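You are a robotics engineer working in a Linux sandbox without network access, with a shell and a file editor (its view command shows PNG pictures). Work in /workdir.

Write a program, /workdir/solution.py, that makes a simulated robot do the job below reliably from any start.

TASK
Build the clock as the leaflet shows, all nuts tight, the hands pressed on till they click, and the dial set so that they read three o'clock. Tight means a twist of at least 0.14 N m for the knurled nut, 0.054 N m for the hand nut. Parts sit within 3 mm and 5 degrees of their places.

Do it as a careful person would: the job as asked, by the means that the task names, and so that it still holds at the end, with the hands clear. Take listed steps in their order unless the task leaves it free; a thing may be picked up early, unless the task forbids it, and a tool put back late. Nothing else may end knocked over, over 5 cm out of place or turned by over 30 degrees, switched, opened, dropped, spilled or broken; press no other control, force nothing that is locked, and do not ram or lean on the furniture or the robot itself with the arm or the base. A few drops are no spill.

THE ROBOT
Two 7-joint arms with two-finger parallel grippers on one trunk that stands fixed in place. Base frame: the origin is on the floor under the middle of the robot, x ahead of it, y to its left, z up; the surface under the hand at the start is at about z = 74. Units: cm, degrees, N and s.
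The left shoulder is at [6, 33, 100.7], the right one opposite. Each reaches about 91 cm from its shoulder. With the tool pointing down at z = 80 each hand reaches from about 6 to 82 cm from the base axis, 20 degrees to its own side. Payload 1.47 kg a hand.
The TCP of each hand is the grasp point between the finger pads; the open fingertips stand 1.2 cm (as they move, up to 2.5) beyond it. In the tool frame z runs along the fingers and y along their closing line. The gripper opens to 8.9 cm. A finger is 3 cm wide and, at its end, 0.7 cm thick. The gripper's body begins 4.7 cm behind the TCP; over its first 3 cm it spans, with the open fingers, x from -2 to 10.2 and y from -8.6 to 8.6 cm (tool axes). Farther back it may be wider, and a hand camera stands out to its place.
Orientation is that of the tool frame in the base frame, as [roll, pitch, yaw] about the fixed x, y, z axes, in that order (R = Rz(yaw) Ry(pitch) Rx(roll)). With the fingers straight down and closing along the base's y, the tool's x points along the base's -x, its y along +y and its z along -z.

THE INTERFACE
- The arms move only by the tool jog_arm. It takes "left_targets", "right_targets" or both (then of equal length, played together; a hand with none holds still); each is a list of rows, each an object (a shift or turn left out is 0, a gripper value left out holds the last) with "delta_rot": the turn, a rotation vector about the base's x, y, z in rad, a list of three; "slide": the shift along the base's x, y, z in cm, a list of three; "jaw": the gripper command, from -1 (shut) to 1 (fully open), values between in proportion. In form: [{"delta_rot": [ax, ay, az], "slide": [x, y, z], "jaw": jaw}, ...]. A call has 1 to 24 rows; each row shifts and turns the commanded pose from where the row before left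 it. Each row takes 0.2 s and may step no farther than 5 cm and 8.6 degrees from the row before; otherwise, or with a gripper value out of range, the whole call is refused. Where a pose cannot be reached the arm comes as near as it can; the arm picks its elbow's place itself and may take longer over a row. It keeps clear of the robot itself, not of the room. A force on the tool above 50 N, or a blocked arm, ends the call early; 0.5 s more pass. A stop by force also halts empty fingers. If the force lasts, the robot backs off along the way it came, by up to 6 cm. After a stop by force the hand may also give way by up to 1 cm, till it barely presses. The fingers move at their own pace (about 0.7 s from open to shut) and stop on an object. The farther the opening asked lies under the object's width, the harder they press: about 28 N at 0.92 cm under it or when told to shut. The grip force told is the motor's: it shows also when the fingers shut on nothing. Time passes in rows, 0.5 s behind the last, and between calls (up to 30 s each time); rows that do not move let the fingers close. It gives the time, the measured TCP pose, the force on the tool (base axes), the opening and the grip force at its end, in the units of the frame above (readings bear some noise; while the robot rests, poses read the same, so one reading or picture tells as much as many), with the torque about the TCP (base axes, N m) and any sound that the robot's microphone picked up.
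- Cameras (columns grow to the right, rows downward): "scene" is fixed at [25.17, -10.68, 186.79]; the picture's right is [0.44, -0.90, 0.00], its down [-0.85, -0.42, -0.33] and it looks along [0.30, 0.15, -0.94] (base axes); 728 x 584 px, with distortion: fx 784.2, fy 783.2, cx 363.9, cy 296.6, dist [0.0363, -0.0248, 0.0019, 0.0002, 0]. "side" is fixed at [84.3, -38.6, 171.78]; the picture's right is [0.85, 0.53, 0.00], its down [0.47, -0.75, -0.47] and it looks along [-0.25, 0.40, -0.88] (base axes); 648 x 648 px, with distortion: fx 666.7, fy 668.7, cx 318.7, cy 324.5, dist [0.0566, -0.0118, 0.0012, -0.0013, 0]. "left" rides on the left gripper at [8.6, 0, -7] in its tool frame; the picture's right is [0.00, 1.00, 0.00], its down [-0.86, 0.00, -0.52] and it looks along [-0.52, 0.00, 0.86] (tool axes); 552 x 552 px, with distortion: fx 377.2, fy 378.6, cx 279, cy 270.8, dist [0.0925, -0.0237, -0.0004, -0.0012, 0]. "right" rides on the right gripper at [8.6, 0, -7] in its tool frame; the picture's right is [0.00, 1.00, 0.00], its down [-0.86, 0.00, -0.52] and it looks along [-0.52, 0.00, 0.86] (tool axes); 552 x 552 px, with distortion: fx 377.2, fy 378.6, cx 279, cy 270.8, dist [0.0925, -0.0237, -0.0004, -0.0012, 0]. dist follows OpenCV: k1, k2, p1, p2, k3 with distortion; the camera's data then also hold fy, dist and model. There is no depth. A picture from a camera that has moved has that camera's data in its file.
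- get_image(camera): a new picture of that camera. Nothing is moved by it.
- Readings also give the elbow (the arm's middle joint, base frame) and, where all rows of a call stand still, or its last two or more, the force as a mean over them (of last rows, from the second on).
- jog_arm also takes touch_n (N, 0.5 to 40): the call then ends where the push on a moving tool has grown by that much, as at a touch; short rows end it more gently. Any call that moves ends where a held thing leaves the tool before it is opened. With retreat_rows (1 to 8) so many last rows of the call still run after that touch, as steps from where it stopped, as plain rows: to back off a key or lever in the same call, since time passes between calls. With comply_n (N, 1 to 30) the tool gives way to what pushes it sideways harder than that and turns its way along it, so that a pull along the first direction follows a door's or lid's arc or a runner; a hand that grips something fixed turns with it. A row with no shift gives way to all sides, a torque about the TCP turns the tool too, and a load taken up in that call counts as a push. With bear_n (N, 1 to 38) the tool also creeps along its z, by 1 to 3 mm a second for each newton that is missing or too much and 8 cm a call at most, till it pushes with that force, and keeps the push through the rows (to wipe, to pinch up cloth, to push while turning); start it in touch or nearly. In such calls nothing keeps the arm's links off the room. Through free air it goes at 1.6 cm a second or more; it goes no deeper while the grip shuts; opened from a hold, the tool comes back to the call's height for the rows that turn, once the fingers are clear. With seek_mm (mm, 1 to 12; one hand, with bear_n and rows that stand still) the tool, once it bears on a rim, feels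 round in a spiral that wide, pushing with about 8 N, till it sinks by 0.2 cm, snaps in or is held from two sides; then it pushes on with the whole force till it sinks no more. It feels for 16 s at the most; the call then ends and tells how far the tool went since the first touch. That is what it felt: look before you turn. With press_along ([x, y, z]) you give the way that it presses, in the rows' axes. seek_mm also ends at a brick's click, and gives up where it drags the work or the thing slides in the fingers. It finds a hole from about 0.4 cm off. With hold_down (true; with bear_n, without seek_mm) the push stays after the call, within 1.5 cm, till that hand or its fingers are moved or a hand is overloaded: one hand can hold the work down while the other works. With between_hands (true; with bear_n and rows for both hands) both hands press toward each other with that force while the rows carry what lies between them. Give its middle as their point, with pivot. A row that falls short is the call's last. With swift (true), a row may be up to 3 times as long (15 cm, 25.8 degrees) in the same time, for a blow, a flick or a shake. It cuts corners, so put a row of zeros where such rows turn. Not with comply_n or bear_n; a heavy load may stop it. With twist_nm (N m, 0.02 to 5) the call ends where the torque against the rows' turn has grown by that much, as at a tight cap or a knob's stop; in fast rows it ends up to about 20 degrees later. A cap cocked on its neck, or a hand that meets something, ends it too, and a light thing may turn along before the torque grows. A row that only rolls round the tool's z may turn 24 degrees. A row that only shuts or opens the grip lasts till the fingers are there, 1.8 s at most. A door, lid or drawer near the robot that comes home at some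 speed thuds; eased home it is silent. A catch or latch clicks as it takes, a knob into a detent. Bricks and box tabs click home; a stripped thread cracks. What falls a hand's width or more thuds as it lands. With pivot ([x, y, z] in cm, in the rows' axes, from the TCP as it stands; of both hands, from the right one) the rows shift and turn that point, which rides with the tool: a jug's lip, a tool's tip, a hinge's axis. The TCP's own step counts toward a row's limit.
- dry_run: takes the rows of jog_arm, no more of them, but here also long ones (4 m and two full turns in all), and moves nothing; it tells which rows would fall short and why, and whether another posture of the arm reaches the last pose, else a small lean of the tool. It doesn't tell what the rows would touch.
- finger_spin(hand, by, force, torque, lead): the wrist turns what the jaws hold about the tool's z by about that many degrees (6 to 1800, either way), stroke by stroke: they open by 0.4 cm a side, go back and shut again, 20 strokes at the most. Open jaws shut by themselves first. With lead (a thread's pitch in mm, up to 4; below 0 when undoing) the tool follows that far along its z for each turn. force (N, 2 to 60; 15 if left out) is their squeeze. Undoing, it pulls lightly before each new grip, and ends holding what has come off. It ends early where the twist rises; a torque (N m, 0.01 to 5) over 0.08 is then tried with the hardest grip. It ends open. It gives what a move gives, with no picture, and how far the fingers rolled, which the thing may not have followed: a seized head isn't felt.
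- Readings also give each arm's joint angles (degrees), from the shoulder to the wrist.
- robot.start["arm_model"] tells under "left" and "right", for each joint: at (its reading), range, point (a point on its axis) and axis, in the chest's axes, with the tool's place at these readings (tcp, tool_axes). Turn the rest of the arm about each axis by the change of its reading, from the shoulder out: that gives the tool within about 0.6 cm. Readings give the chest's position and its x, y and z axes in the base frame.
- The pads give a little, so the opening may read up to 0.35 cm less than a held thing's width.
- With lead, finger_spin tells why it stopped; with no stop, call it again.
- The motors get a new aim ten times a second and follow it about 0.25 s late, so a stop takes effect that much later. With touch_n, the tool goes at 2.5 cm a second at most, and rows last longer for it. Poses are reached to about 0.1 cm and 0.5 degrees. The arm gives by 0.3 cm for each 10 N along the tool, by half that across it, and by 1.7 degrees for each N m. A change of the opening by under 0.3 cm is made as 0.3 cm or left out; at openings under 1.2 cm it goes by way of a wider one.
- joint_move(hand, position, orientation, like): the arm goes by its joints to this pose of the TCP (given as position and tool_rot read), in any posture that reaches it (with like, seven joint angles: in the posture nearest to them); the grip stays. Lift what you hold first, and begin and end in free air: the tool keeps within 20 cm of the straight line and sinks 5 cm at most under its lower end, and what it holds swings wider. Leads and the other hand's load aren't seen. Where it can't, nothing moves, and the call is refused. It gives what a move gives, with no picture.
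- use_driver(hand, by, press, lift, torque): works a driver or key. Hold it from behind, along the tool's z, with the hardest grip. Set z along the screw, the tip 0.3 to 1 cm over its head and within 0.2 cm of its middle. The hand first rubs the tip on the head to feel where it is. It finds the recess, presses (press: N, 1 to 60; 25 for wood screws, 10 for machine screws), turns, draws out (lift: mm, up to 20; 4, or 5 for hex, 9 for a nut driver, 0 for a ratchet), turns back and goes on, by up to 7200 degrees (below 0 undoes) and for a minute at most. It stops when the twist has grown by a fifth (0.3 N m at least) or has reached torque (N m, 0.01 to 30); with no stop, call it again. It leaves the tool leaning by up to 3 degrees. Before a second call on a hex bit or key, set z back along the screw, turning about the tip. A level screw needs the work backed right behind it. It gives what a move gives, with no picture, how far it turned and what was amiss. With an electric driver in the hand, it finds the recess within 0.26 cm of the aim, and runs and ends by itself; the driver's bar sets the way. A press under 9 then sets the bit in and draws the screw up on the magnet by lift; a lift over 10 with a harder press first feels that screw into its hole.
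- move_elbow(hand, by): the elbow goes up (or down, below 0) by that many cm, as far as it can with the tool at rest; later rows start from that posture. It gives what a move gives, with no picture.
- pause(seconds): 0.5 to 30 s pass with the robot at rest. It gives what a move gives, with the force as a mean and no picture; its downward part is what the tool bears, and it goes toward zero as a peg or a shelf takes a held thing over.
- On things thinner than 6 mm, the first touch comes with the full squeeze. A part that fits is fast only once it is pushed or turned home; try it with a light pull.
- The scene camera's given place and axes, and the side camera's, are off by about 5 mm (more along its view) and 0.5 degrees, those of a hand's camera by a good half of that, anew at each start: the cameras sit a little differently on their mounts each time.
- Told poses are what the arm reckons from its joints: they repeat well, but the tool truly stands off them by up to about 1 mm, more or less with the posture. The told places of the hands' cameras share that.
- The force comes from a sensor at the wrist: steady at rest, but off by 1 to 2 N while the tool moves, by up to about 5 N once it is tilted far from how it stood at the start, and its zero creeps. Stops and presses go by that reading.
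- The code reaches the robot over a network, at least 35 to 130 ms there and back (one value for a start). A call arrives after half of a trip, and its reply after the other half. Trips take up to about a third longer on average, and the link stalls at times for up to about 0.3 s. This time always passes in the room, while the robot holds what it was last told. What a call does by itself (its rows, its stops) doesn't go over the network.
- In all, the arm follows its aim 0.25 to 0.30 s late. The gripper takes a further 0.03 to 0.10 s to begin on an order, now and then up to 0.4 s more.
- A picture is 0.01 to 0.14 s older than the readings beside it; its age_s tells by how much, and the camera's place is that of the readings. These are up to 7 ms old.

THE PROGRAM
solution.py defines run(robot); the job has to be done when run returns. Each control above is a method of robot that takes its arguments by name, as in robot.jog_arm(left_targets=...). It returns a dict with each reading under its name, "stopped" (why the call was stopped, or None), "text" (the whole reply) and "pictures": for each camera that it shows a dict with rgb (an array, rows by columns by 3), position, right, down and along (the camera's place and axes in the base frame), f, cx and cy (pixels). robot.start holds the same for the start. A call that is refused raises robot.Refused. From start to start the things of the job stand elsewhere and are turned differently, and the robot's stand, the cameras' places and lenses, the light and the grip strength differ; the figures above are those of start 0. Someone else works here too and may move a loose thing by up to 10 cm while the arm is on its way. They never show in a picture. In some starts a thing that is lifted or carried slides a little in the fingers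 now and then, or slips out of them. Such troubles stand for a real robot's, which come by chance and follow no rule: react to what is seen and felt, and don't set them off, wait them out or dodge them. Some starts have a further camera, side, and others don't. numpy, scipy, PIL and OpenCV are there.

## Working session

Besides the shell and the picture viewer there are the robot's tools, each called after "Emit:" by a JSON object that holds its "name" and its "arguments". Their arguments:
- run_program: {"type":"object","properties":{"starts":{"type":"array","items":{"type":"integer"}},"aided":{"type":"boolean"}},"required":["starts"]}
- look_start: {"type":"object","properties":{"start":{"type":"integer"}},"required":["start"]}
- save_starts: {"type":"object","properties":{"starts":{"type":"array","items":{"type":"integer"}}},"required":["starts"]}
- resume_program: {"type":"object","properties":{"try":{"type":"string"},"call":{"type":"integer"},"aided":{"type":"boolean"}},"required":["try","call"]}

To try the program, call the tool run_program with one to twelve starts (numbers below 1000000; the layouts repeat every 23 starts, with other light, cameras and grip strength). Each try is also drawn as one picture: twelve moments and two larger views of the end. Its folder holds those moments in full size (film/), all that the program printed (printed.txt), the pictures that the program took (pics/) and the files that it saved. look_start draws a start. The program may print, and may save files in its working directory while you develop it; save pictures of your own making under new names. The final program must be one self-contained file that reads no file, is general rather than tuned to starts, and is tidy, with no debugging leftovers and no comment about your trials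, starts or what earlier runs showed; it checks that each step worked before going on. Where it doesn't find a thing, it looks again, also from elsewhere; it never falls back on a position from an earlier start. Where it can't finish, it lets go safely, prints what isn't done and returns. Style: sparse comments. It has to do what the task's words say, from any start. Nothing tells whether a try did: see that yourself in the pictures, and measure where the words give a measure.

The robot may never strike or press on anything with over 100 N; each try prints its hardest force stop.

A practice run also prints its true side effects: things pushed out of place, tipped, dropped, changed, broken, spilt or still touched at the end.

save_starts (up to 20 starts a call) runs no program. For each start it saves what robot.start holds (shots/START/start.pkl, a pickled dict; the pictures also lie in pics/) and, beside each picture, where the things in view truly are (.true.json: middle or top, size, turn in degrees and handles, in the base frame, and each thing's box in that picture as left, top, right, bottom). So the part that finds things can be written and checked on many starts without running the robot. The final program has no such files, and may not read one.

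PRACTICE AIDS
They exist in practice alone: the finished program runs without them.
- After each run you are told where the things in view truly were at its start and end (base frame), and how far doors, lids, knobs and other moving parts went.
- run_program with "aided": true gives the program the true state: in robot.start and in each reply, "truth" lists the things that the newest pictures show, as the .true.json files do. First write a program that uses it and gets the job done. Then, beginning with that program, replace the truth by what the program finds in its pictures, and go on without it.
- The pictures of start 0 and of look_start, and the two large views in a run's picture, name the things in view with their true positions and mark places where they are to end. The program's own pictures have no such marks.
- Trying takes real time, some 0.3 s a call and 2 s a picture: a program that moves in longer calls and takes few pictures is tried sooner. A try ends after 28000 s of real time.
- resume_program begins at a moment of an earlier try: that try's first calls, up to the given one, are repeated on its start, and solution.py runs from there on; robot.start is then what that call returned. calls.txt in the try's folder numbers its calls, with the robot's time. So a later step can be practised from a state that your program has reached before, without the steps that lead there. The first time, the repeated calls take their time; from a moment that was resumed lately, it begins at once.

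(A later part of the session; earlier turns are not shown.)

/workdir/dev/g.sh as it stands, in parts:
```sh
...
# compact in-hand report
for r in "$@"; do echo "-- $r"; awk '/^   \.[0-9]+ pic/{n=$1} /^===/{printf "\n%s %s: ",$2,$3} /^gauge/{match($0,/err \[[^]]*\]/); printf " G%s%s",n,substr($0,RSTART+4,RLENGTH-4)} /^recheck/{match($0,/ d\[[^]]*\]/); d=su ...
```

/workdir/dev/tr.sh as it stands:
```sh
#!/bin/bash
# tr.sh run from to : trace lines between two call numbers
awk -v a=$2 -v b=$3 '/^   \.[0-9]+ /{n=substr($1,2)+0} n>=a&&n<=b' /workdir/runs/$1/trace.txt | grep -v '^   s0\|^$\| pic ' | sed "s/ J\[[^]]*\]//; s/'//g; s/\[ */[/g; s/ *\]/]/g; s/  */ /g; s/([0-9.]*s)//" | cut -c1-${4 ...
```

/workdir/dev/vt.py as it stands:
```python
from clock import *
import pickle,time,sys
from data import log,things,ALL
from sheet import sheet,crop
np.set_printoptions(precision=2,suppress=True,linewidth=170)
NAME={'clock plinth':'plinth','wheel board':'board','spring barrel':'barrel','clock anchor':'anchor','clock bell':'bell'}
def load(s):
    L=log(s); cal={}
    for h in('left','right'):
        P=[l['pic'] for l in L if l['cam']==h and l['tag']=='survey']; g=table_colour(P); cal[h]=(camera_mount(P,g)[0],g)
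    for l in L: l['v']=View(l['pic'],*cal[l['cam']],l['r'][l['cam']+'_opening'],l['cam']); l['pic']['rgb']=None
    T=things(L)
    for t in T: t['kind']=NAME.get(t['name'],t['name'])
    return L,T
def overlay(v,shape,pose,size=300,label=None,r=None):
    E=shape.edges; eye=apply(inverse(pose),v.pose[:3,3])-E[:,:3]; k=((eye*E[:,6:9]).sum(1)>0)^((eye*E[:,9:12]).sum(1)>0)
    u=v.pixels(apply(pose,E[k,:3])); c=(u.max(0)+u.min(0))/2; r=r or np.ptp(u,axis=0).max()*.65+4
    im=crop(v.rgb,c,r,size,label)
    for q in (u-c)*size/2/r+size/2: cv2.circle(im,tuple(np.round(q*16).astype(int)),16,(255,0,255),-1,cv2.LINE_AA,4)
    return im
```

View /workdir/start0/pics/000_scene.png

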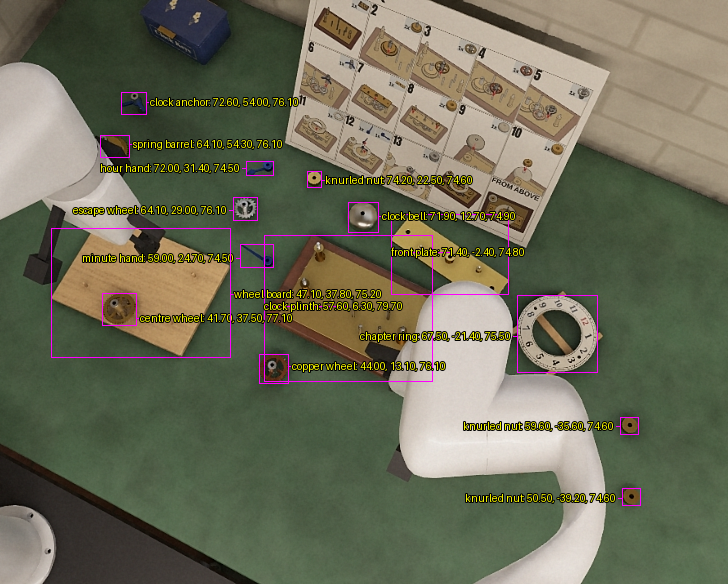

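```bash
cd /workdir/dev; ./tr.sh 014_start46 0 130 170
```

```text
 .1 3s joint l0 p[38.19 43.03 99.57] F[0.3 0.1 -0.3] w8.88 
 .2 6s joint r0 p[38.17 -47.04 99.51] F[0.3 0.3 -0.4] w8.88 
 .3 7s jog_a l1 p[38.19 42.99 99.56] F[0.5 -0.2 0.1] w8.88 
 .5 9s joint l0 p[38.17 26. 99.56] F[0.1 -0.2 0.] w8.88 
 .7 10s joint l0 p[38.21 8.93 99.55] F[0.2 -0.1 0.3] w8.88 
 .9 12s joint l0 p[69.23 8.99 99.55] F[0.3 -0.4 0.2] w8.88 
 .11 14s joint l0 p[69.18 26.02 99.61] F[0.3 0.1 0.2] w8.88 
 .13 16s joint l0 p[69.22 42.95 99.54] F[0.2 0.3 0.1] w8.88 
 .15 19s joint l0 p[38.25 43.05 99.53] F[0.4 -0.1 0.5] w8.88 
 .16 20s jog_a r1 p[38.23 -47. 99.54] F[0.3 0.3 -0.3] w8.88 
 .18 22s joint r0 p[38.15 -28. 99.53] F[0.1 0.5 -0.5] w8.88 
 .20 24s joint r0 p[38.19 -8.96 99.56] F[0.3 0.1 -0.3] w8.88 
 .22 26s joint r0 p[69.22 -9.06 99.53] F[0.2 0.3 -0.2] w8.88 
 .24 27s joint r0 p[69.18 -28. 99.59] F[0.4 0.3 -0.3] w8.88 
 .26 30s joint r0 p[69.2 -46.86 99.58] F[0.1 0.2 -0.2] w8.88 
 .28 32s joint r0 p[38.2 -46.87 99.58] F[-0.1 0.5 -0.6] w8.88 
survey: 
=== barrel (call 28, 32s, cpu 10)
plan_pick: cost 1.4 left pitch 0
 .29 43s joint l0 p[64.21 54.2 96.99] F[0.2 0.2 0.3] w8.88 
 .30 45s jog_a l6 p[64.2 54.27 90.2] F[0.3 -0.1 0.1] w8.88 
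track: True s0.75 barrel at [64.09 54.27 74.] y0 t0 | err [-0.01 -0.03 0.] y0.0 true tilt 0 foot 74.0
 .32 47s jog_a l5 p[64.07 54.3 83.63] F[0.2 0. -0.1] w2.67 
track: True s0.71 barrel at [64.1 54.26 74.] y0 t0 | err [-0. -0.04 0.] y0.0 true tilt 0 foot 74.0
 .34 48s jog_a l2 p[64.14 54.34 82.68] F[0.2 0.1 0.] w2.67 
 .35 50s jog_a l9 {touch_n: 7} p[64.19 54.35 79.15] F[0.2 0.2 0.3] w2.67 
 .36 52s jog_a l1 p[64.19 54.38 79.2] F[0.6 -0.9 2.] w1.25 
gauge: s0.58 inhand [-0.04 -0. 5.16] lean 0.0 barrel at [64.08 54.34 74.07] y0 t0 | err [-0.01 0.03 0.07] y0.0 true tilt 0 foot 74.0
 .38 54s jog_a l7 p[64.01 54.33 83.06] F[0.2 0.1 -0.8] w1.25 
recheck: s0.62 d[-0.01 -0.] barrel at [63.99 54.27 77.92] y0 t0 | err [-0.01 -0.03 0.02] y0.0 true tilt 1 foot 77.8
 .40 57s jog_a l9 p[63.99 54.32 97.02] F[0.3 0.1 -0.8] w1.25 
 .41 60s joint l0 p[56.15 9.79 96.93] F[0.3 0.2 -0.8] w1.25 
 .42 62s jog_a l5 p[56.26 9.73 91.9] F[0.1 0. -0.9] w1.25 
recheck: s0.45 d[-0.01 -0.02] barrel at [56.25 9.61 86.78] y69 t0 | err [0.05 0.01 0.08] y0.0 true tilt 1 foot 86.7
track_plinth: moved 0.11 s0.61 plinth at [57.63 6.28 73.97] y-91 t0 | err [0.03 -0.02 0.02] y0.2 true tilt 0 foot 74.0
 .44 63s jog_a l2 p[56.19 9.95 91.76] F[0.3 -0.3 -0.6] w1.25 
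 .45 66s jog_a l11 {touch_n: 6} p[56.17 10. 86.5] F[-0.1 -0.2 -0.7] w1.25 
recheck: s0.40 d[-0.02 -0.02] barrel at [56.16 9.88 81.36] y69 t0 | err [0.06 -0.02 0.06] y0.0 true tilt 0 foot 81.3
track_plinth: moved 0.03 s0.59 plinth at [57.64 6.27 73.99] y-91 t0 | err [0.04 -0.03 0.04] y0.2 true tilt 0 foot 74.0
 .47 68s jog_a l4 p[56.18 9.84 85.96] F[0.1 0. -0.6] w1.25 
 .48 73s jog_a l24 {comply_n: 2, bear_n: 4} p[56.22 9.9 81.74] F[0.2 -0.2 -0.6] w1.25 
lower: True dz 0.08
 .49 74s jog_a l1 p[56.23 9.9 81.76] F[0.3 -0.2 0.3] w2.08 
 .50 76s jog_a l5 p[56.26 9.86 83.75] F[0.4 -0.4 0.] w2.08 
 .51 78s jog_a l5 p[56.17 9.92 91.97] F[0.2 0.1 0.2] w4.47 
track_plinth: moved 0.05 s0.60 plinth at [57.65 6.27 73.95] y-91 t0 | err [0.05 -0.03 0.] y0.3 true tilt 0 foot 74.0
inspect: s0.42 dz 0.13 yaw 160.0 barrel at [56.22 9.78 76.58] y69 t0 | err [0.02 -0.02 0.08] y0.0 true tilt 0 foot 76.5
## fitted the barrel
=== centre wheel (call 52, 78s, cpu 11)
plan_pick: cost 0.4 left pitch 0
 .53 80s jog_a l5 p[56.18 9.89 96.96] F[0.2 -0.2 -0.1] w4.47 
 .54 83s joint l0 p[41.8 37.46 97.] F[0.6 -0.2 0.] w4.47 
 .55 85s jog_a l5 p[41.78 37.46 91.17] F[0. -0.2 0.2] w8.88 
track: True s0.66 centre wheel at [41.8 37.48 75.] y0 t0 | err [0.1 -0.02 0.] y0.0 true tilt 0 foot 75.0
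 .57 86s jog_a l5 p[41.79 37.53 84.54] F[0.6 -0.4 0.1] w2.67 
track: True s0.63 centre wheel at [41.76 37.5 75.] y0 t0 | err [0.06 0. 0.] y0.0 true tilt 0 foot 75.0
 .59 88s jog_a l2 p[41.76 37.59 83.7] F[0.1 -0.2 0.3] w2.67 
 .60 90s jog_a l9 {touch_n: 7} p[41.77 37.59 80.2] F[0.2 -0.1 0.3] w2.67 
 .61 91s jog_a l1 p[41.77 37.6 80.2] F[0.1 -0.1 0.3] w1.25 
gauge: s0.57 inhand [0.03 -0.01 5.16] lean 0.0 centre wheel at [41.78 37.49 75.07] y-0 t0 | err [0.08 0. 0.07] y0.0 true tilt 1 foot 75.0
 .63 93s jog_a l7 p[41.79 37.6 84.16] F[0.4 -0.3 -0.3] w1.25 
recheck: s0.58 d[0. 0.01] centre wheel at [41.84 37.58 79.03] y-0 t0 | err [0.04 -0.03 0.03] y0.0 true tilt 0 foot 79.0
 .65 95s jog_a l8 p[41.76 37.6 96.99] F[0.3 -0.3 -0.5] w1.25 
 .66 98s joint l0 p[56.19 6.27 97.04] F[0.2 -0.3 -0.3] w1.25 
 .67 99s jog_a l5 p[56.1 6.31 91.81] F[0.1 -0.4 -0.3] w1.25 
recheck: s0.44 d[-0.02 0.03] centre wheel at [56.15 6.2 86.68] y-111 t0 | err [0.04 -0.11 0.08] y0.0 true tilt 0 foot 86.6
track_plinth: moved 0.07 s0.67 plinth at [57.64 6.23 74.01] y-91 t0 | err [0.04 -0.07 0.06] y0.3 true tilt 0 foot 74.0
 .69 100s jog_a l2 p[56.19 6.38 91.88] F[0. -0.6 -0.3] w1.25 
 .70 102s jog_a l2 {touch_n: 6} p[56.19 6.35 91.44] F[0. -0.4 -0.5] w1.25 
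recheck: s0.44 d[-0.02 0.03] centre wheel at [56.16 6.2 86.34] y-111 t0 | err [0.06 -0.09 0.04] y0.0 true tilt 0 foot 86.2
track_plinth: moved 0.02 s0.69 plinth at [57.63 6.22 74.01] y-91 t0 | err [0.03 -0.08 0.06] y0.3 true tilt 0 foot 74.0
 .72 103s jog_a l4 p[56.11 6.38 90.87] F[0.4 -0.2 -0.2] w1.25 
 .73 109s jog_a l24 {comply_n: 2, bear_n: 4} p[56.15 6.33 86.48] F[0.2 -0.6 -0.4] w1.25 
 .74 114s jog_a l24 {comply_n: 2, bear_n: 4} p[56.13 6.35 82.13] F[0.4 -0.4 -0.5] w1.25 
 .75 115s jog_a l4 {comply_n: 2, bear_n: 4} p[56.18 6.34 81.71] F[-0.9 0.3 3.9] w1.25 
lower: True dz 0.04
 .76 117s jog_a l1 p[56.18 6.34 81.7] F[0.6 -0.4 0.] w2.12 
 .77 118s jog_a l5 p[56.14 6.35 83.41] F[0.4 -0.3 0.1] w2.12 
 .78 120s jog_a l5 p[56.15 6.36 91.66] F[0.4 -0.3 0.] w4.53 
track_plinth: moved 0.05 s0.63 plinth at [57.64 6.26 74.] y-91 t0 | err [0.04 -0.04 0.05] y0.3 true tilt 0 foot 74.0
inspect: s0.21 dz -0.01 yaw -20.0 centre wheel at [56.14 6.28 76.49] y-111 t0 | err [0.04 -0.02 -0.01] y0.0 true tilt 0 foot 76.5
## fitted the centre wheel
=== copper wheel (call 79, 120s, cpu 12)
plan_pick: cost 1.9 left pitch 0
 .80 122s jog_a l5 p[56.16 6.38 96.96] F[0.3 -0.1 0.1] w4.53 
 .81 124s joint l0 p[44.05 13.01 97.04] F[0.6 -0.5 0.3] w4.53 
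 .82 127s jog_a l6 p[44.07 12.96 90.27] F[0.3 -0.3 0.4] w8.88 
track: True s0.72 copper wheel at [44.05 12.99 74.] y0 t0 | err [0.06 -0.11 0.] y0.0 true tilt 0 foot 74.0
 .84 128s jog_a l5 p[44.03 13.05 83.74] F[0.2 -0.5 0.2] w2.67 
track: True s0.69 copper wheel at [44.05 13. 74.] y0 t0 | err [0.05 -0.1 0.] y0.0 true tilt 0 foot 74.0
 .86 129s jog_a l2 p[44.06 13.06 82.78] F[0.1 -0.6 0.3] w2.67 
 .87 132s jog_a l9 {touch_n: 7} p[44.09 13.06 79.28] F[0.2 -0.2 0.4] w2.67 
 .88 133s jog_a l1 p[44.1 13.06 79.28] F[0.4 -0.1 0.6] w1.25 
gauge: s0.59 inhand [-0.01 -0. 5.26] lean 0.0 copper wheel at [44.07 13. 74.05] y0 t0 | err [0.07 -0.1 0.05] y0.0 true tilt 1 foot 74.0
 .90 135s jog_a l7 p[44.09 13.04 83.21] F[0.3 -0.2 -0.4] w1.25 
recheck: s0.59 d[-0. -0.] copper wheel at [44.09 12.98 78.02] y0 t0 | err [0.09 -0.01 0.02] y0.0 true tilt 1 foot 77.9
 .92 137s jog_a l9 p[44.11 13.09 97.01] F[0.5 -0.4 -0.5] w1.25 
 .93 140s joint l0 p[54.17 4.06 96.99] F[0.1 -0.2 -0.3] w1.25 
 .94 141s jog_a l5 p[54.11 4.07 91.96] F[0.2 -0.3 -0.4] w1.25 
recheck: s0.52 d[-0. -0.] copper wheel at [54.12 4.03 86.73] y-71 t0 | err [0.02 -0.08 0.03] y0.0 true tilt 1 foot 86.6
track_plinth: moved 0.04 s0.65 plinth at [57.66 6.24 74.01] y-91 t0 | err [0.06 -0.06 0.06] y0.3 true tilt 0 foot 74.0
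 .96 142s jog_a l2 p[54.1 4.09 91.99] F[0.2 -0.6 -0.5] w1.25 
 .97 145s jog_a l11 {touch_n: 6} p[54.1 4.16 86.63] F[0.2 -0.4 -0.3] w1.25 
recheck: s0.51 d[-0.01 -0.] copper wheel at [54.11 4.11 81.37] y-71 t0 | err [0.01 -0.09 0.07] y0.0 true tilt 0 foot 81.3
track_plinth: moved 0.02 s0.64 plinth at [57.65 6.24 74.01] y-91 t0 | err [0.05 -0.06 0.06] y0.3 true tilt 0 foot 74.0
 .99 147s jog_a l4 p[54.19 4.12 86.12] F[0.3 -0.1 -0.3] w1.25 
 .100 153s jog_a l24 {comply_n: 2, bear_n: 4} p[54.15 4.11 81.85] F[0.2 -0.2 0.] w1.25 
lower: True dz 0.08
 .101 154s jog_a l1 p[54.15 4.11 81.85] F[0.2 -0.2 0.5] w2.12 
 .102 155s jog_a l5 p[54.15 4.12 83.85] F[0.3 -0.3 -0.1] w2.12 
 .103 157s jog_a l5 p[54.15 4.07 92.04] F[0.1 -0.3 0.2] w4.53 
track_plinth: moved 0.06 s0.65 plinth at [57.63 6.22 73.97] y-91 t0 | err [0.03 -0.08 0.02] y0.3 true tilt 0 foot 74.0
inspect: s0.58 dz 0.22 yaw 20.0 copper wheel at [54.08 4.03 76.69] y-71 t0 | err [-0.02 -0.17 0.19] y0.0 true tilt 0 foot 76.5
## fitted the copper wheel
=== escape wheel (call 104, 157s, cpu 14)
plan_pick: cost 1.8 left pitch 0
 .105 159s jog_a l5 p[54.14 4.12 96.97] F[0.1 -0.1 0.] w4.53 
 .106 161s joint l0 p[64.22 29.07 97.01] F[0. -0.2 0.3] w4.53 
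 .107 163s jog_a l5 p[64.26 28.98 90.62] F[0.2 -0.4 0.1] w8.88 
track: True s0.52 escape wheel at [64.18 28.97 74.] y0 t0 | err [0.08 -0.03 0.] y0.0 true tilt 0 foot 74.0
 .109 165s jog_a l5 p[64.21 29.03 84.08] F[0.1 -0.3 0.2] w2.67 
track: True s0.52 escape wheel at [64.15 28.98 74.] y0 t0 | err [0.05 -0.02 0.] y0.0 true tilt 0 foot 74.0
 .111 166s jog_a l2 p[64.08 29.05 83.08] F[0.2 -0.3 0.3] w2.67 
 .112 168s jog_a l9 {touch_n: 7} p[64.1 29.07 79.65] F[0.3 -0.4 0.4] w2.67 
 .113 170s jog_a l1 p[64.1 29.08 79.66] F[0.4 -0.2 0.6] w1.25 
gauge: s0.46 inhand [0.06 0. 5.61] lean 0.0 escape wheel at [64.16 29.03 74.09] y0 t0 | err [0.05 0.01 0.09] y0.0 true tilt 1 foot 74.0
 .115 172s jog_a l7 p[64.19 29.1 83.55] F[0.2 -0.2 -0.2] w1.25 
recheck: s0.42 d[0.02 0.02] escape wheel at [64.25 29. 77.96] y0 t0 | err [0.06 0. 0.06] y0.0 true tilt 1 foot 77.9
 .117 174s jog_a l9 p[64.11 29.06 96.92] F[0.2 -0.1 -0.1] w1.25 
 .118 176s joint l0 p[55.21 1.76 96.99] F[0.2 -0.3 -0.4] w1.25 
 .119 179s jog_a l5 p[55.15 1.59 92.29] F[0.3 -0.4 -0.2] w1.25 
recheck: s0.41 d[0.01 -0.] escape wheel at [55.19 1.44 86.7] y-61 t0 | err [0.09 -0.05 0.1] y0.0 true tilt 1 foot 86.6
track_plinth: moved 0.04 s0.68 plinth at [57.66 6.24 73.99] y-91 t0 | err [0.06 -0.06 0.04] y0.3 true tilt 0 foot 74.0
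 .121 180s jog_a l2 p[55.23 1.73 92.27] F[-0.2 -0.4 0.2] w1.25 
 .122 183s jog_a l11 {touch_n: 6} p[55.14 1.72 86.93] F[0. -0.3 -0.5] w1.25 
recheck: s0.39 d[0.02 -0.] escape wheel at [55.13 1.6 81.4] y-61 t0 | err [0.04 -0.01 0.1] y0.0 true tilt 1 foot 81.3
track_plinth: moved 0.03 s0.69 plinth at [57.64 6.23 74.01] y-91 t0 | err [0.04 -0.07 0.06] y0.3 true tilt 0 foot 74.0
 .124 185s jog_a l4 p[55.18 1.68 86.46] F[0.1 -0.1 -0.1] w1.25 
 .125 190s jog_a l24 {comply_n: 2, bear_n: 4} p[55.17 1.65 82.15] F[-1.4 0.9 4.1] w1.25 
lower: True dz 0.03
 .126 192s jog_a l1 p[55.16 1.66 82.14] F[0.4 -0.2 0.2] w2.12 
 .127 193s jog_a l5 p[55.14 1.68 83.87] F[0.4 -0.2 0.2] w2.12 
 .128 195s jog_a l5 p[55.16 1.72 92.12] F[0.3 -0.3 0.] w4.53 
track_plinth: moved 0.05 s0.72 plinth at [57.67 6.23 73.98] y-91 t0 | err [0.07 -0.07 0.03] y0.3 true tilt 0 foot 74.0
inspect: s0.46 dz 0.02 yaw 30.0 escape wheel at [55.17 1.54 76.5] y-61 t0 | err [0.07 -0.06 -0.] y0.0 true tilt 0 foot 76.5
## fitted the escape wheel
=== anchor (call 129, 195s, cpu 15)
plan_pick: cost 2.7 left pitch 0
 .130 197s jog_a l5 p[55.18 1.69 96.92] F[0.1 -0.2 0.1] w4.53 
```

```bash
cd /workdir/dev; for s in 46 48 50 51 52 58; do echo "== $s"; grep -n '^##\|STOP' ../runs/014_start$s/trace.txt | sed 's/ J\[[^]]*\]//' | cut -c1-190; done
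```

```text
== 46
84:## fitted the barrel
126:## fitted the centre wheel
166:## fitted the copper wheel
206:## fitted the escape wheel
246:## fitted the anchor
287:## fitted the front plate
323:##    rolled 0 skipped
330:## fitted the knurled nut
366:##    rolled 0 skipped
373:## fitted the knurled nut
414:## fitted the bell
476:   .302 448s jog_a l3 {'seek_mm': 3, 'bear_n': 4} p[62.26 15.06 83.7 ] F[-0.3 -0.8  0.8] w2.12 STOP stopped in row 3 (left hand): it sank and bears again, or is held from two sides; the 
480:##    rolled 0 skipped
487:## fitted the knurled nut
528:## fitted the chapter ring
578:##    clicked True
582:## fitted the hour hand
634:##    clicked True
638:## fitted the minute hand
673:##    rolled 0 skipped
680:## fitted the hand nut
683:## the clock is built
== 48
136:## setback: the barrel does not go onto its pin
143:   .100 196s jog_a l7 {'touch_n': 4} p[32.99 -0.02 79.73] F[ 0.5 -0.1  0.5] w1.15 STOP stopped in row 5 (left hand): the force on the tool changed by as much as was asked; the commanded 
240:## fitted the barrel
283:## fitted the centre wheel
287:## setback: the copper wheel cannot be grasped where it lies
347:   .232 411s jog_a r7  p[42.97 -6.88 83.39] F[ 0.9 -0.1  0.7] w0.00 STOP stopped in row 7 (right hand): the held thing left the tool; the commanded pose is now the measured one 
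348:## setback: the right arm did not get through: stopped in row 7 (right hand): the held thing left the tool; the commanded pose is now the measured one
353:## setback: the copper wheel is not in the fingers
402:## setback: the copper wheel cannot be grasped where it lies
484:## fitted the copper wheel
526:## fitted the escape wheel
576:## fitted the anchor
619:## fitted the front plate
634:## setback: the knurled nut cannot be grasped where it lies
711:##    rolled 0 skipped
718:## fitted the knurled nut
753:   .490 807s jog_a r3 {'seek_mm': 3, 'bear_n': 4} p[56.06 11.29 84.64] F[1.2 0.2 1.6] w2.21 STOP stopped in row 3 (right hand): it sank and bears again, or is held from two sides; the co
758:   .494 818s jog_a r3 {'seek_mm': 3, 'bear_n': 4} p[56.07 11.31 84.63] F[0.8 0.1 2. ] w2.16 STOP stopped in row 3 (right hand): it sank and bears again, or is held from two sides; the co
764:##    rolled 0 skipped
771:## fitted the knurled nut
812:## setback: the bell is not on its pin
861:## setback: the bell is not where it was seen
910:## setback: the bell is not where it was seen
964:## setback: the bell cannot be grasped where it lies
1015:## setback: the bell cannot be grasped where it lies
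1020:## not done: bell, knurled nut, chapter ring, hour hand, minute hand, hand nut
== 50
84:## fitted the barrel
125:## fitted the centre wheel
165:## fitted the copper wheel
205:## fitted the escape wheel
272:## fitted the anchor
292:   .187 279s jog_a r10  p[ 67.19 -50.97  87.37] F[-0.3  0.1  0.2] w0.00 STOP stopped in row 4 (right hand): the held thing left the tool; the commanded pose is now the measured one 
293:## setback: the right arm did not get through: stopped in row 4 (right hand): the held thing left the tool; the commanded pose is now the measured one
298:## setback: the front plate is not in the fingers
431:## setback: the front plate does not go onto its pin
438:   .293 468s jog_a r7 {'touch_n': 4} p[39.22 -5.95 77.58] F[ 0.   0.1 -3.2] w1.27 STOP stopped in row 5 (right hand): the force on the tool changed by as much as was asked; the commanded
519:## fitted the front plate
555:   .370 581s jog_a r3 {'seek_mm': 3, 'bear_n': 4} p[ 61.38 -10.35  84.46] F[ 0.5  0.1 -0.1] w2.20 STOP stopped in row 3 (right hand): it sank and bears again, or is held from two sides; 
559:##    rolled 0 skipped
566:## fitted the knurled nut
601:##    rolled 0 skipped
608:## fitted the knurled nut
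649:## fitted the bell
683:##    rolled 0 skipped
690:## fitted the knurled nut
724:   .474 738s jog_a r3 {'seek_mm': 3, 'bear_n': 4} p[57.86 -1.85 84.08] F[1.7 0.5 0.7] w2.56 STOP stopped in row 3 (right hand): it sank and bears again, or is held from two sides; the co
734:## fitted the chapter ring
794:   .522 815s jog_a l3 {'seek_mm': 3, 'bear_n': 4} p[62.21 -2.6  87.83] F[ 0.1 -0.9 -0.4] w1.40 STOP stopped in row 3 (left hand): it sank and bears again, or is held from two sides; the 
840:##    clicked True
844:## fitted the hour hand
865:   .574 895s joint l0  p[ 50.52   4.26 100.17] F[-1.1 -0.1 -2.3] w0.00 STOP stopped (left hand): the held thing left the tool; the commanded pose is now the measured one HEARD thud
866:## setback: the left arm did not get through: stopped (left hand): the held thing left the tool; the commanded pose is now the measured one
870:## setback: the minute hand is not in the fingers
953:##    clicked True
957:## fitted the minute hand
1017:##    rolled 0 skipped
1024:## fitted the hand nut
1027:## the clock is built
== 51
93:## fitted the barrel
169:## fitted the centre wheel
218:## fitted the copper wheel
267:## fitted the escape wheel
326:## fitted the anchor
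367:## fitted the front plate
403:##    rolled 0 skipped
410:## fitted the knurled nut
449:##    rolled 0 skipped
456:## fitted the knurled nut
497:## fitted the bell
531:##    rolled 0 skipped
538:## setback: the knurled nut is not on its pin
580:## setback: the knurled nut cannot be grasped where it lies
618:## setback: the knurled nut cannot be grasped where it lies
656:## setback: the knurled nut cannot be grasped where it lies
694:## setback: the knurled nut cannot be grasped where it lies
695:## not done: knurled nut, chapter ring, hour hand, minute hand, hand nut
== 52
94:## fitted the barrel
144:## fitted the centre wheel
195:## fitted the copper wheel
212:   .143 262s jog_a l7  p[43.11 28.33 83.51] F[-0.1  0.1  0. ] w0.00 STOP stopped in row 7 (left hand): the held thing left the tool; the commanded pose is now the measured one 
213:## setback: the left arm did not get through: stopped in row 7 (left hand): the held thing left the tool; the commanded pose is now the measured one
218:## setback: the escape wheel is not in the fingers
302:## fitted the escape wheel
363:## fitted the anchor
456:## setback: the front plate does not go onto its pin
457:## setback: there is no room to put the front plate down
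458:## setback: there is no room to put the front plate down
459:## setback: there is no room to put the front plate down
460:## setback: there is no room to put the front plate down
== 58
84:## fitted the barrel
125:## fitted the centre wheel
165:## fitted the copper wheel
205:## fitted the escape wheel
221:## setback: the anchor is not in the fingers
283:## setback: there is no room to put the anchor down
284:## setback: there is no room to put the anchor down
285:## setback: there is no room to put the anchor down
286:## setback: there is no room to put the anchor down
```

```bash
cd /workdir/dev; grep -h -A2 "seek_mm" ../runs/014_start*/trace.txt | grep -v '^--' | sed 's/ J\[[^]]*\]//' | cut -c1-420 | grep -v "comply_n" | head -24; grep -h '^lower' ../runs/014_start*/trace.txt | awk '{print $2,$4}' | tr '\n' ';'; echo; grep -h -i "rolled\|twist" ../runs/01[012]_start58/*.txt | cut -c1-330 | head -14
```

```text
   .302 448s jog_a l3 {'seek_mm': 3, 'bear_n': 4} p[62.26 15.06 83.7 ] F[-0.3 -0.8  0.8] w2.12 STOP stopped in row 3 (left hand): it sank and bears again, or is held from two sides; the commanded pose is now the measured one 
     {'the left tool went since the first touch': [-0.06, 0.04, -0.58], 'stopped in row 3 (left hand)': 'it sank and bears again, or is held from two sides; the commanded pose is now the measured one'}
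   .490 807s jog_a r3 {'seek_mm': 3, 'bear_n': 4} p[56.06 11.29 84.64] F[1.2 0.2 1.6] w2.21 STOP stopped in row 3 (right hand): it sank and bears again, or is held from two sides; the commanded pose is now the measured one 
     {'the right tool went since the first touch': [0.0, 0.0, -0.02], 'stopped in row 3 (right hand)': 'it sank and bears again, or is held from two sides; the commanded pose is now the measured one'}
   .494 818s jog_a r3 {'seek_mm': 3, 'bear_n': 4} p[56.07 11.31 84.63] F[0.8 0.1 2. ] w2.16 STOP stopped in row 3 (right hand): it sank and bears again, or is held from two sides; the commanded pose is now the measured one 
     {'the right tool went since the first touch': [0.01, 0.0, 0.0], 'stopped in row 3 (right hand)': 'it sank and bears again, or is held from two sides; the commanded pose is now the measured one'}
   .370 581s jog_a r3 {'seek_mm': 3, 'bear_n': 4} p[ 61.38 -10.35  84.46] F[ 0.5  0.1 -0.1] w2.20 STOP stopped in row 3 (right hand): it sank and bears again, or is held from two sides; the commanded pose is now the measured one 
     {'the right tool went since the first touch': [-0.1, -0.08, -0.46], 'stopped in row 3 (right hand)': 'it sank and bears again, or is held from two sides; the commanded pose is now the measured one'}
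   .474 738s jog_a r3 {'seek_mm': 3, 'bear_n': 4} p[57.86 -1.85 84.08] F[1.7 0.5 0.7] w2.56 STOP stopped in row 3 (right hand): it sank and bears again, or is held from two sides; the commanded pose is now the measured one 
     {'the right tool went since the first touch': [0.06, 0.04, -0.52], 'stopped in row 3 (right hand)': 'it sank and bears again, or is held from two sides; the commanded pose is now the measured one'}
   .522 815s jog_a l3 {'seek_mm': 3, 'bear_n': 4} p[62.21 -2.6  87.83] F[ 0.1 -0.9 -0.4] w1.40 STOP stopped in row 3 (left hand): it sank and bears again, or is held from two sides; the commanded pose is now the measured one 
     {'the left tool went since the first touch': [0.07, 0.49, -0.69], 'stopped in row 3 (left hand)': 'it sank and bears again, or is held from two sides; the commanded pose is now the measured one'}
   .103 185s jog_a l3 {'seek_mm': 3, 'bear_n': 4} p[61.2   8.63 83.82] F[ 0.6 -0.1 -0.3] w1.15  
     {'the left tool went since the first touch': [0.1, 0.18, -7.05]}
   .84 151s jog_a l3 {'seek_mm': 3, 'bear_n': 4} p[44.63  6.31 85.66] F[-0.3 -0.3 -0.6] w1.24  
     {'the left tool went since the first touch': [-0.05, -0.21, -5.08]}
True 0.08;True 0.04;True 0.08;True 0.03;True 0.12;True -0.08;True 0.09;True 0.21;True 0.12;True -0.14;True 0.14;True -0.01;True 0.19;True 0.09;False 0.64;False 0.62;False 0.63;True 0.24;True 0.02;True 0.20;True 0.04;True 0.09;True 0.22;True 0.18;True 0.27;True 0.21;True -0.04;True 0.10;True -0.04;True -0.04;True 0.13;False 0.56;False 0.59;False 0.57;True 0.06;True -0.02;True 0.17;True 0.04;True -0.01;True 0.21;True 0.06;True 0.11;True 0.08;True 0.26;True 0.44;True 0.24;True 0.26;True 0.23;True 0.04;True 0.07;True 0.20;True 0.16;True -0.33;True 0.30;True 0.31;True 0.28;True 0.20;True 0.15;False 0.51;False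 0.51;False 0.53;True 0.05;True 0.03;True 0.04;True -0.05;
spin t 201.7 [53.93 -6.66 83.69] F [-0.5  0.1  0.3] M [-0.02, -0.08, 0.01] w 3.37 0.2 the twist at the wrist rose to the torqu ['fingers rolled: 667.0', 'strokes: 8', 'stopped: the twist at the wrist rose to the torque asked for']
{'stopped': 'the twist at the wrist rose to the torque asked for', 't': 201.7, 'fingers rolled': 667.0, 'strokes': 8}
spin t 432.0 [54.54  1.18 87.58] F [-0.1  0.3  1.2] M [-0.04, -0.03, -0.02] w 2.55 0.0  ['stops so far: 1, the hardest at 54 N', 'fingers rolled: 1070.0', 'strokes: 7']
spin t 501.8 [54.51  1.12 87.26] F [-0.5  0.6  0.9] M [-0.08, -0.07, 0.0] w 2.55 0.1  ['heard: snap', 'stops so far: 1, the hardest at 54 N', 'fingers rolled: 1060.0', 'strokes: 7']
spin t 521.3 [54.59  1.13 87.28] F [-0.3  0.7  1. ] M [-0.11, -0.04, -0.01] w 2.55 0.0 the twist at the wrist rose to the torqu ['stops so far: 1, the hardest at 54 N', 'fingers rolled: 21.0', 'strokes: 2', 'stopped: the twist at the wrist rose to the torque asked for']
spin t 405.4 [54.55  1.18 87.58] F [-0.3  0.7  0.7] M [-0.1, -0.05, -0.02] w 2.55 0.0  ['fingers rolled: 1070.0', 'strokes: 7']
spin t 472.5 [54.49  1.12 87.34] F [-0.8  0.3  1.1] M [-0.03, -0.11, -0.02] w 2.55 0.0  ['fingers rolled: 1060.0', 'strokes: 7']
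spin t 492.8 [54.51  1.13 87.34] F [-0.4  0.5  0.8] M [-0.07, -0.04, 0.0] w 2.55 0.1 the twist at the wrist rose to the torqu ['fingers rolled: 11.0', 'strokes: 2', 'stopped: the twist at the wrist rose to the torque asked for']
twist [-0.01, 0.07, 0.12, 0.18, 0.21, 0.16, 0.12, 0.11, 0.08, 0.08, 0.15, 0.21, 0.18, 0.15, 0.11, 0.07, 0.06]
twist [0.03, 0.14, 0.09, 0.1, 0.02, 0.11, 0.2, 0.21, 0.35, 0.51, 0.65, 0.76, 0.76, 1.37, 1.52, 0.43, 0.35, 0.23, 0.22, 0.18, 0.15]
```

```bash
cd /workdir/dev; ./tr.sh 014_start50 466 482 190; echo; ./tr.sh 014_start50 516 556 190; cat t5.py; cat truth.py | head -40
```

```text
 .466 718s joint r0 p[57.84 -2.06 96.95] F[0. 0.2 -0.6] w2.60 
 .467 719s jog_a r6 p[57.85 -2.09 88.87] F[0.1 0.1 -0.4] w2.60 
recheck: s0.48 d[0.02 0.03] chapter ring at [62.27 -2.51 86.78] y-95 t0 | err [-0.13 -0.01 0.03] y0.2 true tilt 0 foot 86.7
track_plinth: moved 0.42 s0.51 plinth at [63.61 -2.33 73.98] y-95 t0 | err [-0.09 0.17 0.03] y0.1 true tilt 0 foot 74.0
 .469 721s jog_a r2 p[57.72 -1.73 88.72] F[0.1 -0.3 -0.2] w2.60 
 .470 723s jog_a r7 {touch_n: 6} p[57.72 -1.71 85.41] F[0.1 0.4 -0.3] w2.60 
recheck: s0.50 d[0.02 -0.] chapter ring at [62.15 -2.1 83.3] y-95 t0 | err [-0.15 -0.01 0.05] y0.1 true tilt 0 foot 83.2
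track_plinth: moved 0.21 s0.58 plinth at [63.69 -2.47 73.89] y-95 t0 | err [-0.01 0.03 -0.06] y-0.0 true tilt 0 foot 74.0
 .472 725s jog_a r5 p[57.72 -1.86 84.73] F[0.2 0.2 -0.4] w2.60 
 .473 726s jog_a r6 {comply_n: 2, bear_n: 4} p[57.78 -1.87 84.59] F[0.2 0.9 3.2] w2.56 
 .474 738s jog_a r3 {seek_mm: 3, bear_n: 4} p[57.86 -1.85 84.08] F[1.7 0.5 0.7] w2.56 STOP stopped in row 3 (right hand): it sank and bears again, or is held from two sides; the commanded po
 {the right tool went since the first touch: [0.06, 0.04, -0.52], stopped in row 3 (right hand): it sank and bears again, or is held from two sides; the commanded pose is now the measured on
 .475 740s jog_a r4 {comply_n: 2, bear_n: 4} p[57.9 -1.84 84.06] F[0. -0.9 3.6] w2.56 
lower: True dz 0.21
 .476 741s jog_a r1 p[57.86 -1.83 83.86] F[0.3 -0.2 0.] w3.48 
 .477 742s jog_a r5 p[57.83 -1.87 85.89] F[0.1 0. 0.3] w3.48 
 .478 743s jog_a r3 p[57.84 -1.87 88.62] F[0.1 -0.1 -0.2] w4.49 
track_plinth: moved 0.14 s0.32 plinth at [63.69 -2.44 73.9] y-94 t0 | err [-0.01 0.06 -0.05] y0.6 true tilt 0 foot 74.0
inspect: s0.27 dz -0.10 yaw 0.7 chapter ring at [62.25 -2.32 81.8] y-94 t0 | err [-0.25 -0.12 -0.45] y-3.7 true tilt 13 foot 80.5
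## fitted the chapter ring
=== hour hand (call 479, 743s, cpu 44)
plan_pick: cost 8.7 left pitch 10
 .480 746s jog_a r6 p[57.88 -1.86 96.98] F[0.2 -0.3 0.2] w4.49 
 .481 748s joint r0 p[38.13 -47.03 99.53] F[-0.1 -0.3 0.3] w4.49 
 .482 751s joint l0 p[69.86 30.51 96.99] F[-0.2 -0.1 -1.2] w4.49 

recheck: s0.77 d[-0.01 -0.02] hour hand at [62.32 -2.36 86.67] y-95 t0 | err [0.09 -0.21 0.17] y0.4 true tilt 2 foot 86.4
track_plinth: moved 0.42 s0.63 plinth at [63.78 -2.73 73.97] y-95 t0 | err [0.08 -0.23 0.02] y-0.1 true tilt 0 foot 74.0
 .517 801s jog_a l2 p[62.07 -2.59 89.51] F[-0.5 -0.3 -0.6] w1.48 
 .518 802s jog_a l2 {touch_n: 6} p[62.08 -2.57 89.09] F[0. 0.3 -1.3] w1.48 
recheck: s0.77 d[-0.01 -0.02] hour hand at [62.22 -2.61 86.24] y-95 t0 | err [0.09 -0.15 0.14] y0.9 true tilt 2 foot 86.0
track_plinth: moved 0.47 s0.69 plinth at [63.73 -3.2 73.97] y-95 t0 | err [0.03 -0.7 0.02] y-0.1 true tilt 0 foot 74.0
 .520 804s jog_a l5 p[62.08 -3.04 88.63] F[-0.5 -0.3 -1.1] w1.48 
 .521 809s jog_a l20 {comply_n: 2, bear_n: 4} p[62.16 -3.1 88.52] F[-1.4 -0.7 3.9] w1.48 
 .522 815s jog_a l3 {seek_mm: 3, bear_n: 4} p[62.21 -2.6 87.83] F[0.1 -0.9 -0.4] w1.40 STOP stopped in row 3 (left hand): it sank and bears again, or is held from two sides; the commanded po
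 {the left tool went since the first touch: [0.07, 0.49, -0.69], stopped in row 3 (left hand): it sank and bears again, or is held from two sides; the commanded pose is now the measured one}
 .523 819s jog_a l15 {comply_n: 2, bear_n: 4} p[62.2 -2.6 87.82] F[0. -0.1 2.9] w1.40 
 .524 823s jog_a l16 {comply_n: 2, pivot: [0.1, -0.0, -2.9], bear_n: 4} p[62.18 -2.57 87.68] F[-0.4 0.5 3.8] w1.40 
 .525 826s jog_a l14 {comply_n: 2, bear_n: 4} p[62.18 -2.57 87.67] F[0.5 0.1 3.6] w1.40 
 .526 830s jog_a l16 {comply_n: 2, pivot: [0.1, -0.0, -2.9], bear_n: 4} p[62.2 -2.54 87.38] F[0.7 0.2 2.2] w1.40 
 .527 833s jog_a l12 {comply_n: 2, bear_n: 4} p[62.18 -2.51 85.95] F[-0.6 0.4 1.4] w1.40 
 .528 834s jog_a l4 {comply_n: 2, bear_n: 4} p[62.18 -2.53 85.64] F[0.8 0.3 1.1] w1.40 
lower: True dz 0.06
 .529 835s jog_a l1 p[62.16 -2.55 85.53] F[-0.7 -0.3 -0.5] w2.31 
 .530 837s jog_a l5 p[62.08 -2.52 87.54] F[0. -0.3 -0.5] w2.31 
 .531 838s jog_a l3 p[62.11 -2.54 89.78] F[-0.2 0. -0.7] w4.52 
track_plinth: moved 0.08 s0.62 plinth at [63.73 -3.12 73.98] y-95 t0 | err [0.03 -0.62 0.03] y-0.0 true tilt 0 foot 74.0
inspect: s0.38 dz 0.71 yaw 17.1 hour hand at [62.31 -2.86 83.39] y-78 t0 | err [0.14 -0.48 0.59] y3.1 true tilt 2 foot 82.7
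 .533 840s jog_a l4 p[62.13 -2.96 88.57] F[-0.7 -0.1 -0.7] w2.31 
 .534 842s jog_a l7 {touch_n: 6} p[62.13 -2.98 85.55] F[-0.1 -0.3 -0.5] w2.31 
 .535 843s jog_a l1 p[62.27 -2.76 85.57] F[2.1 2.1 -0.9] w1.40 
 .536 844s jog_a l5 p[62.15 -2.74 85.57] F[1.7 4. -0.8] w1.40 
 .537 846s jog_a l1 p[62.15 -2.74 85.56] F[-0.3 0.3 -1.] w2.31 
 .538 847s jog_a l5 p[61.98 -3.18 87.64] F[0. -0.1 -1.1] w2.31 
 .539 848s jog_a l3 p[61.97 -3.18 89.8] F[-0.5 0.1 -0.7] w4.52 
track_plinth: moved 0.60 s0.64 plinth at [63.79 -2.54 73.99] y-95 t0 | err [0.09 -0.04 0.04] y-0.1 true tilt 0 foot 74.0
inspect: s0.64 dz -0.01 yaw 15.8 hour hand at [62.28 -2.4 82.67] y-79 t0 | err [0.07 -0.02 -0.03] y0.7 true tilt 2 foot 82.7
 .541 850s jog_a l4 p[62.16 -2.42 88.62] F[-0.2 -0.7 -0.5] w2.31 
 .542 852s jog_a l7 {touch_n: 6} p[62.1 -2.42 85.62] F[-0.1 -0.1 -0.8] w2.31 
 .543 853s jog_a l1 p[62.11 -2.41 85.64] F[0.3 -0.2 -0.7] w1.48 
 .544 855s jog_a l5 p[62.13 -2.34 85.67] F[-0.2 -0.9 -0.8] w1.48 
 .545 856s jog_a l1 p[62.12 -2.34 85.66] F[-0.5 -0.2 -0.6] w2.37 
 .546 857s jog_a l5 p[62.14 -2.32 87.67] F[-0.4 -0.1 -1.1] w2.37 
 .547 858s jog_a l3 p[62.18 -2.35 89.84] F[-0.2 0.1 -0.5] w4.49 
track_plinth: moved 0.40 s0.58 plinth at [63.82 -2.16 73.98] y-95 t0 | err [0.12 0.34 0.03] y0.0 true tilt 0 foot 74.0
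inspect: s0.62 dz -0.29 yaw 0.2 hour hand at [62.28 -2.23 82.38] y-95 t0 | err [0.06 0.13 -0.32] y0.3 true tilt 1 foot 82.7
 .549 860s jog_a l2 p[62.15 -2.04 89.23] F[-0.4 -0.1 -0.7] w1.48 
 .550 861s jog_a l5 p[62.35 -2.01 86.5] F[-0.6 -0.1 -1.] w1.48 
 .551 862s jog_a l1 p[62.32 -2.01 86.51] F[-1.7 -0.2 -0.4] w0.75 
 .552 864s jog_a l5 {bear_n: 8} p[62.34 -2.15 86.12] F[-4.1 0.6 7.] w0.81 
 .553 865s jog_a l5 {bear_n: 16} p[62.38 -2.19 86.11] F[-8.5 3.3 16.5] w0.88 
 .554 867s jog_a l5 {bear_n: 24} p[62.44 -2.18 86.12] F[-11.7 5.1 24.2] w0.92 
 .555 868s jog_a l5 {bear_n: 32} p[62.45 -2.17 86.03] F[-15.3 8.9 31.6] w0.96 HEARD snap
 .556 870s jog_a l4 p[62.42 -2.19 86.03] F[-9.6 4. 21.2] w0.92 
# planner dry run on all layouts, from truth (tilted parts from stock files where there are some)
from vt import *
import truth as TR,os
class Rob: pass
for lay in map(int,sys.argv[1:]):
    r=Rob(); r.start=TR.start(lay); J=Job(r); f=f'stock/{lay+46}.pkl'
    if os.path.exists(f):
        F,J.ground=pickle.load(open(f,'rb')); F=[Thing(*x) for x in F]
    else:
        F=[]; J.ground=pickle.load(open('stock/46.pkl','rb'))[1]; J.ground.cloud=J.ground.cloud[J.ground.cloud[:,0]>88]; J.ground.bare[:]=True
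        for t in TR.truth(lay):
            k=NAME.get(t['name'],t['name'])
            if k in SHAPES:
                sh=SHAPES[k]; c=(sh.cloud.min(0)+sh.cloud.max(0))/2
                F.append(Thing(k,frame([*t['centre'][:2],max(74,t['foot_top_z'][0])])@turn(Z,t['yaw'])@shift(-c[0],-c[1],0),.6))
    J.plinth=[f for f in F if f.kind=='plinth'][0]; J.loose=[f for f in F if f is not J.plinth]; out=[]; t0=time.time()
    for a in J.arms: a.pose=a.home
    for st in STEPS:
        o=st.kind[:4]+st.kind[-2:]
        for it in range(3):
            P=[(*J.plan_pick(t,st),t) for t in J.loose if t.kind==st.kind]
            if not P: o+=' none'; break
            c,a,h,t=min(P,key=lambda p:p[0])
            if a is None: o+=' NOPLAN(%s)'%t.middle.round(); J.loose.remove(t); break
            J.loose.remove(t); a.held=Thing(st.kind,inverse(h)); y=J.plan_fit(a,st); p=180-tilt(h)
            o+=' %s%.0f/%.1f'%(a.side[0].upper(),p,c)
            if y is not None: break
            sp=J.free_spot(a,st,a.held.pose); J.loose.append(Thing(st.kind,sp)); o+='>'
        else: o+=' STUCK'
        J.fitted.append(Thing(st.kind,shift(*st.at,st.seat))); 
        if '>' in o or 'NO' in o or 'no' in o or p>1 or c>3.5: out.append(o)
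    print(lay,J.plinth.pose[:2,3].round(),'%.0fs'%(time.time()-t0),'; '.join(out),flush=True)
import json,glob,pickle
def truth(s):
    out=[]
    for f in sorted(glob.glob(f'/workdir/shots/{s}/pics/*.true.json')):
        for t in json.load(open(f))['things']:
            if not any(o['name']==t['name'] and o['centre']==t['centre'] for o in out): out.append(t)
    return out
def start(s): return pickle.load(open(f'/workdir/shots/{s}/start.pkl','rb'))
```

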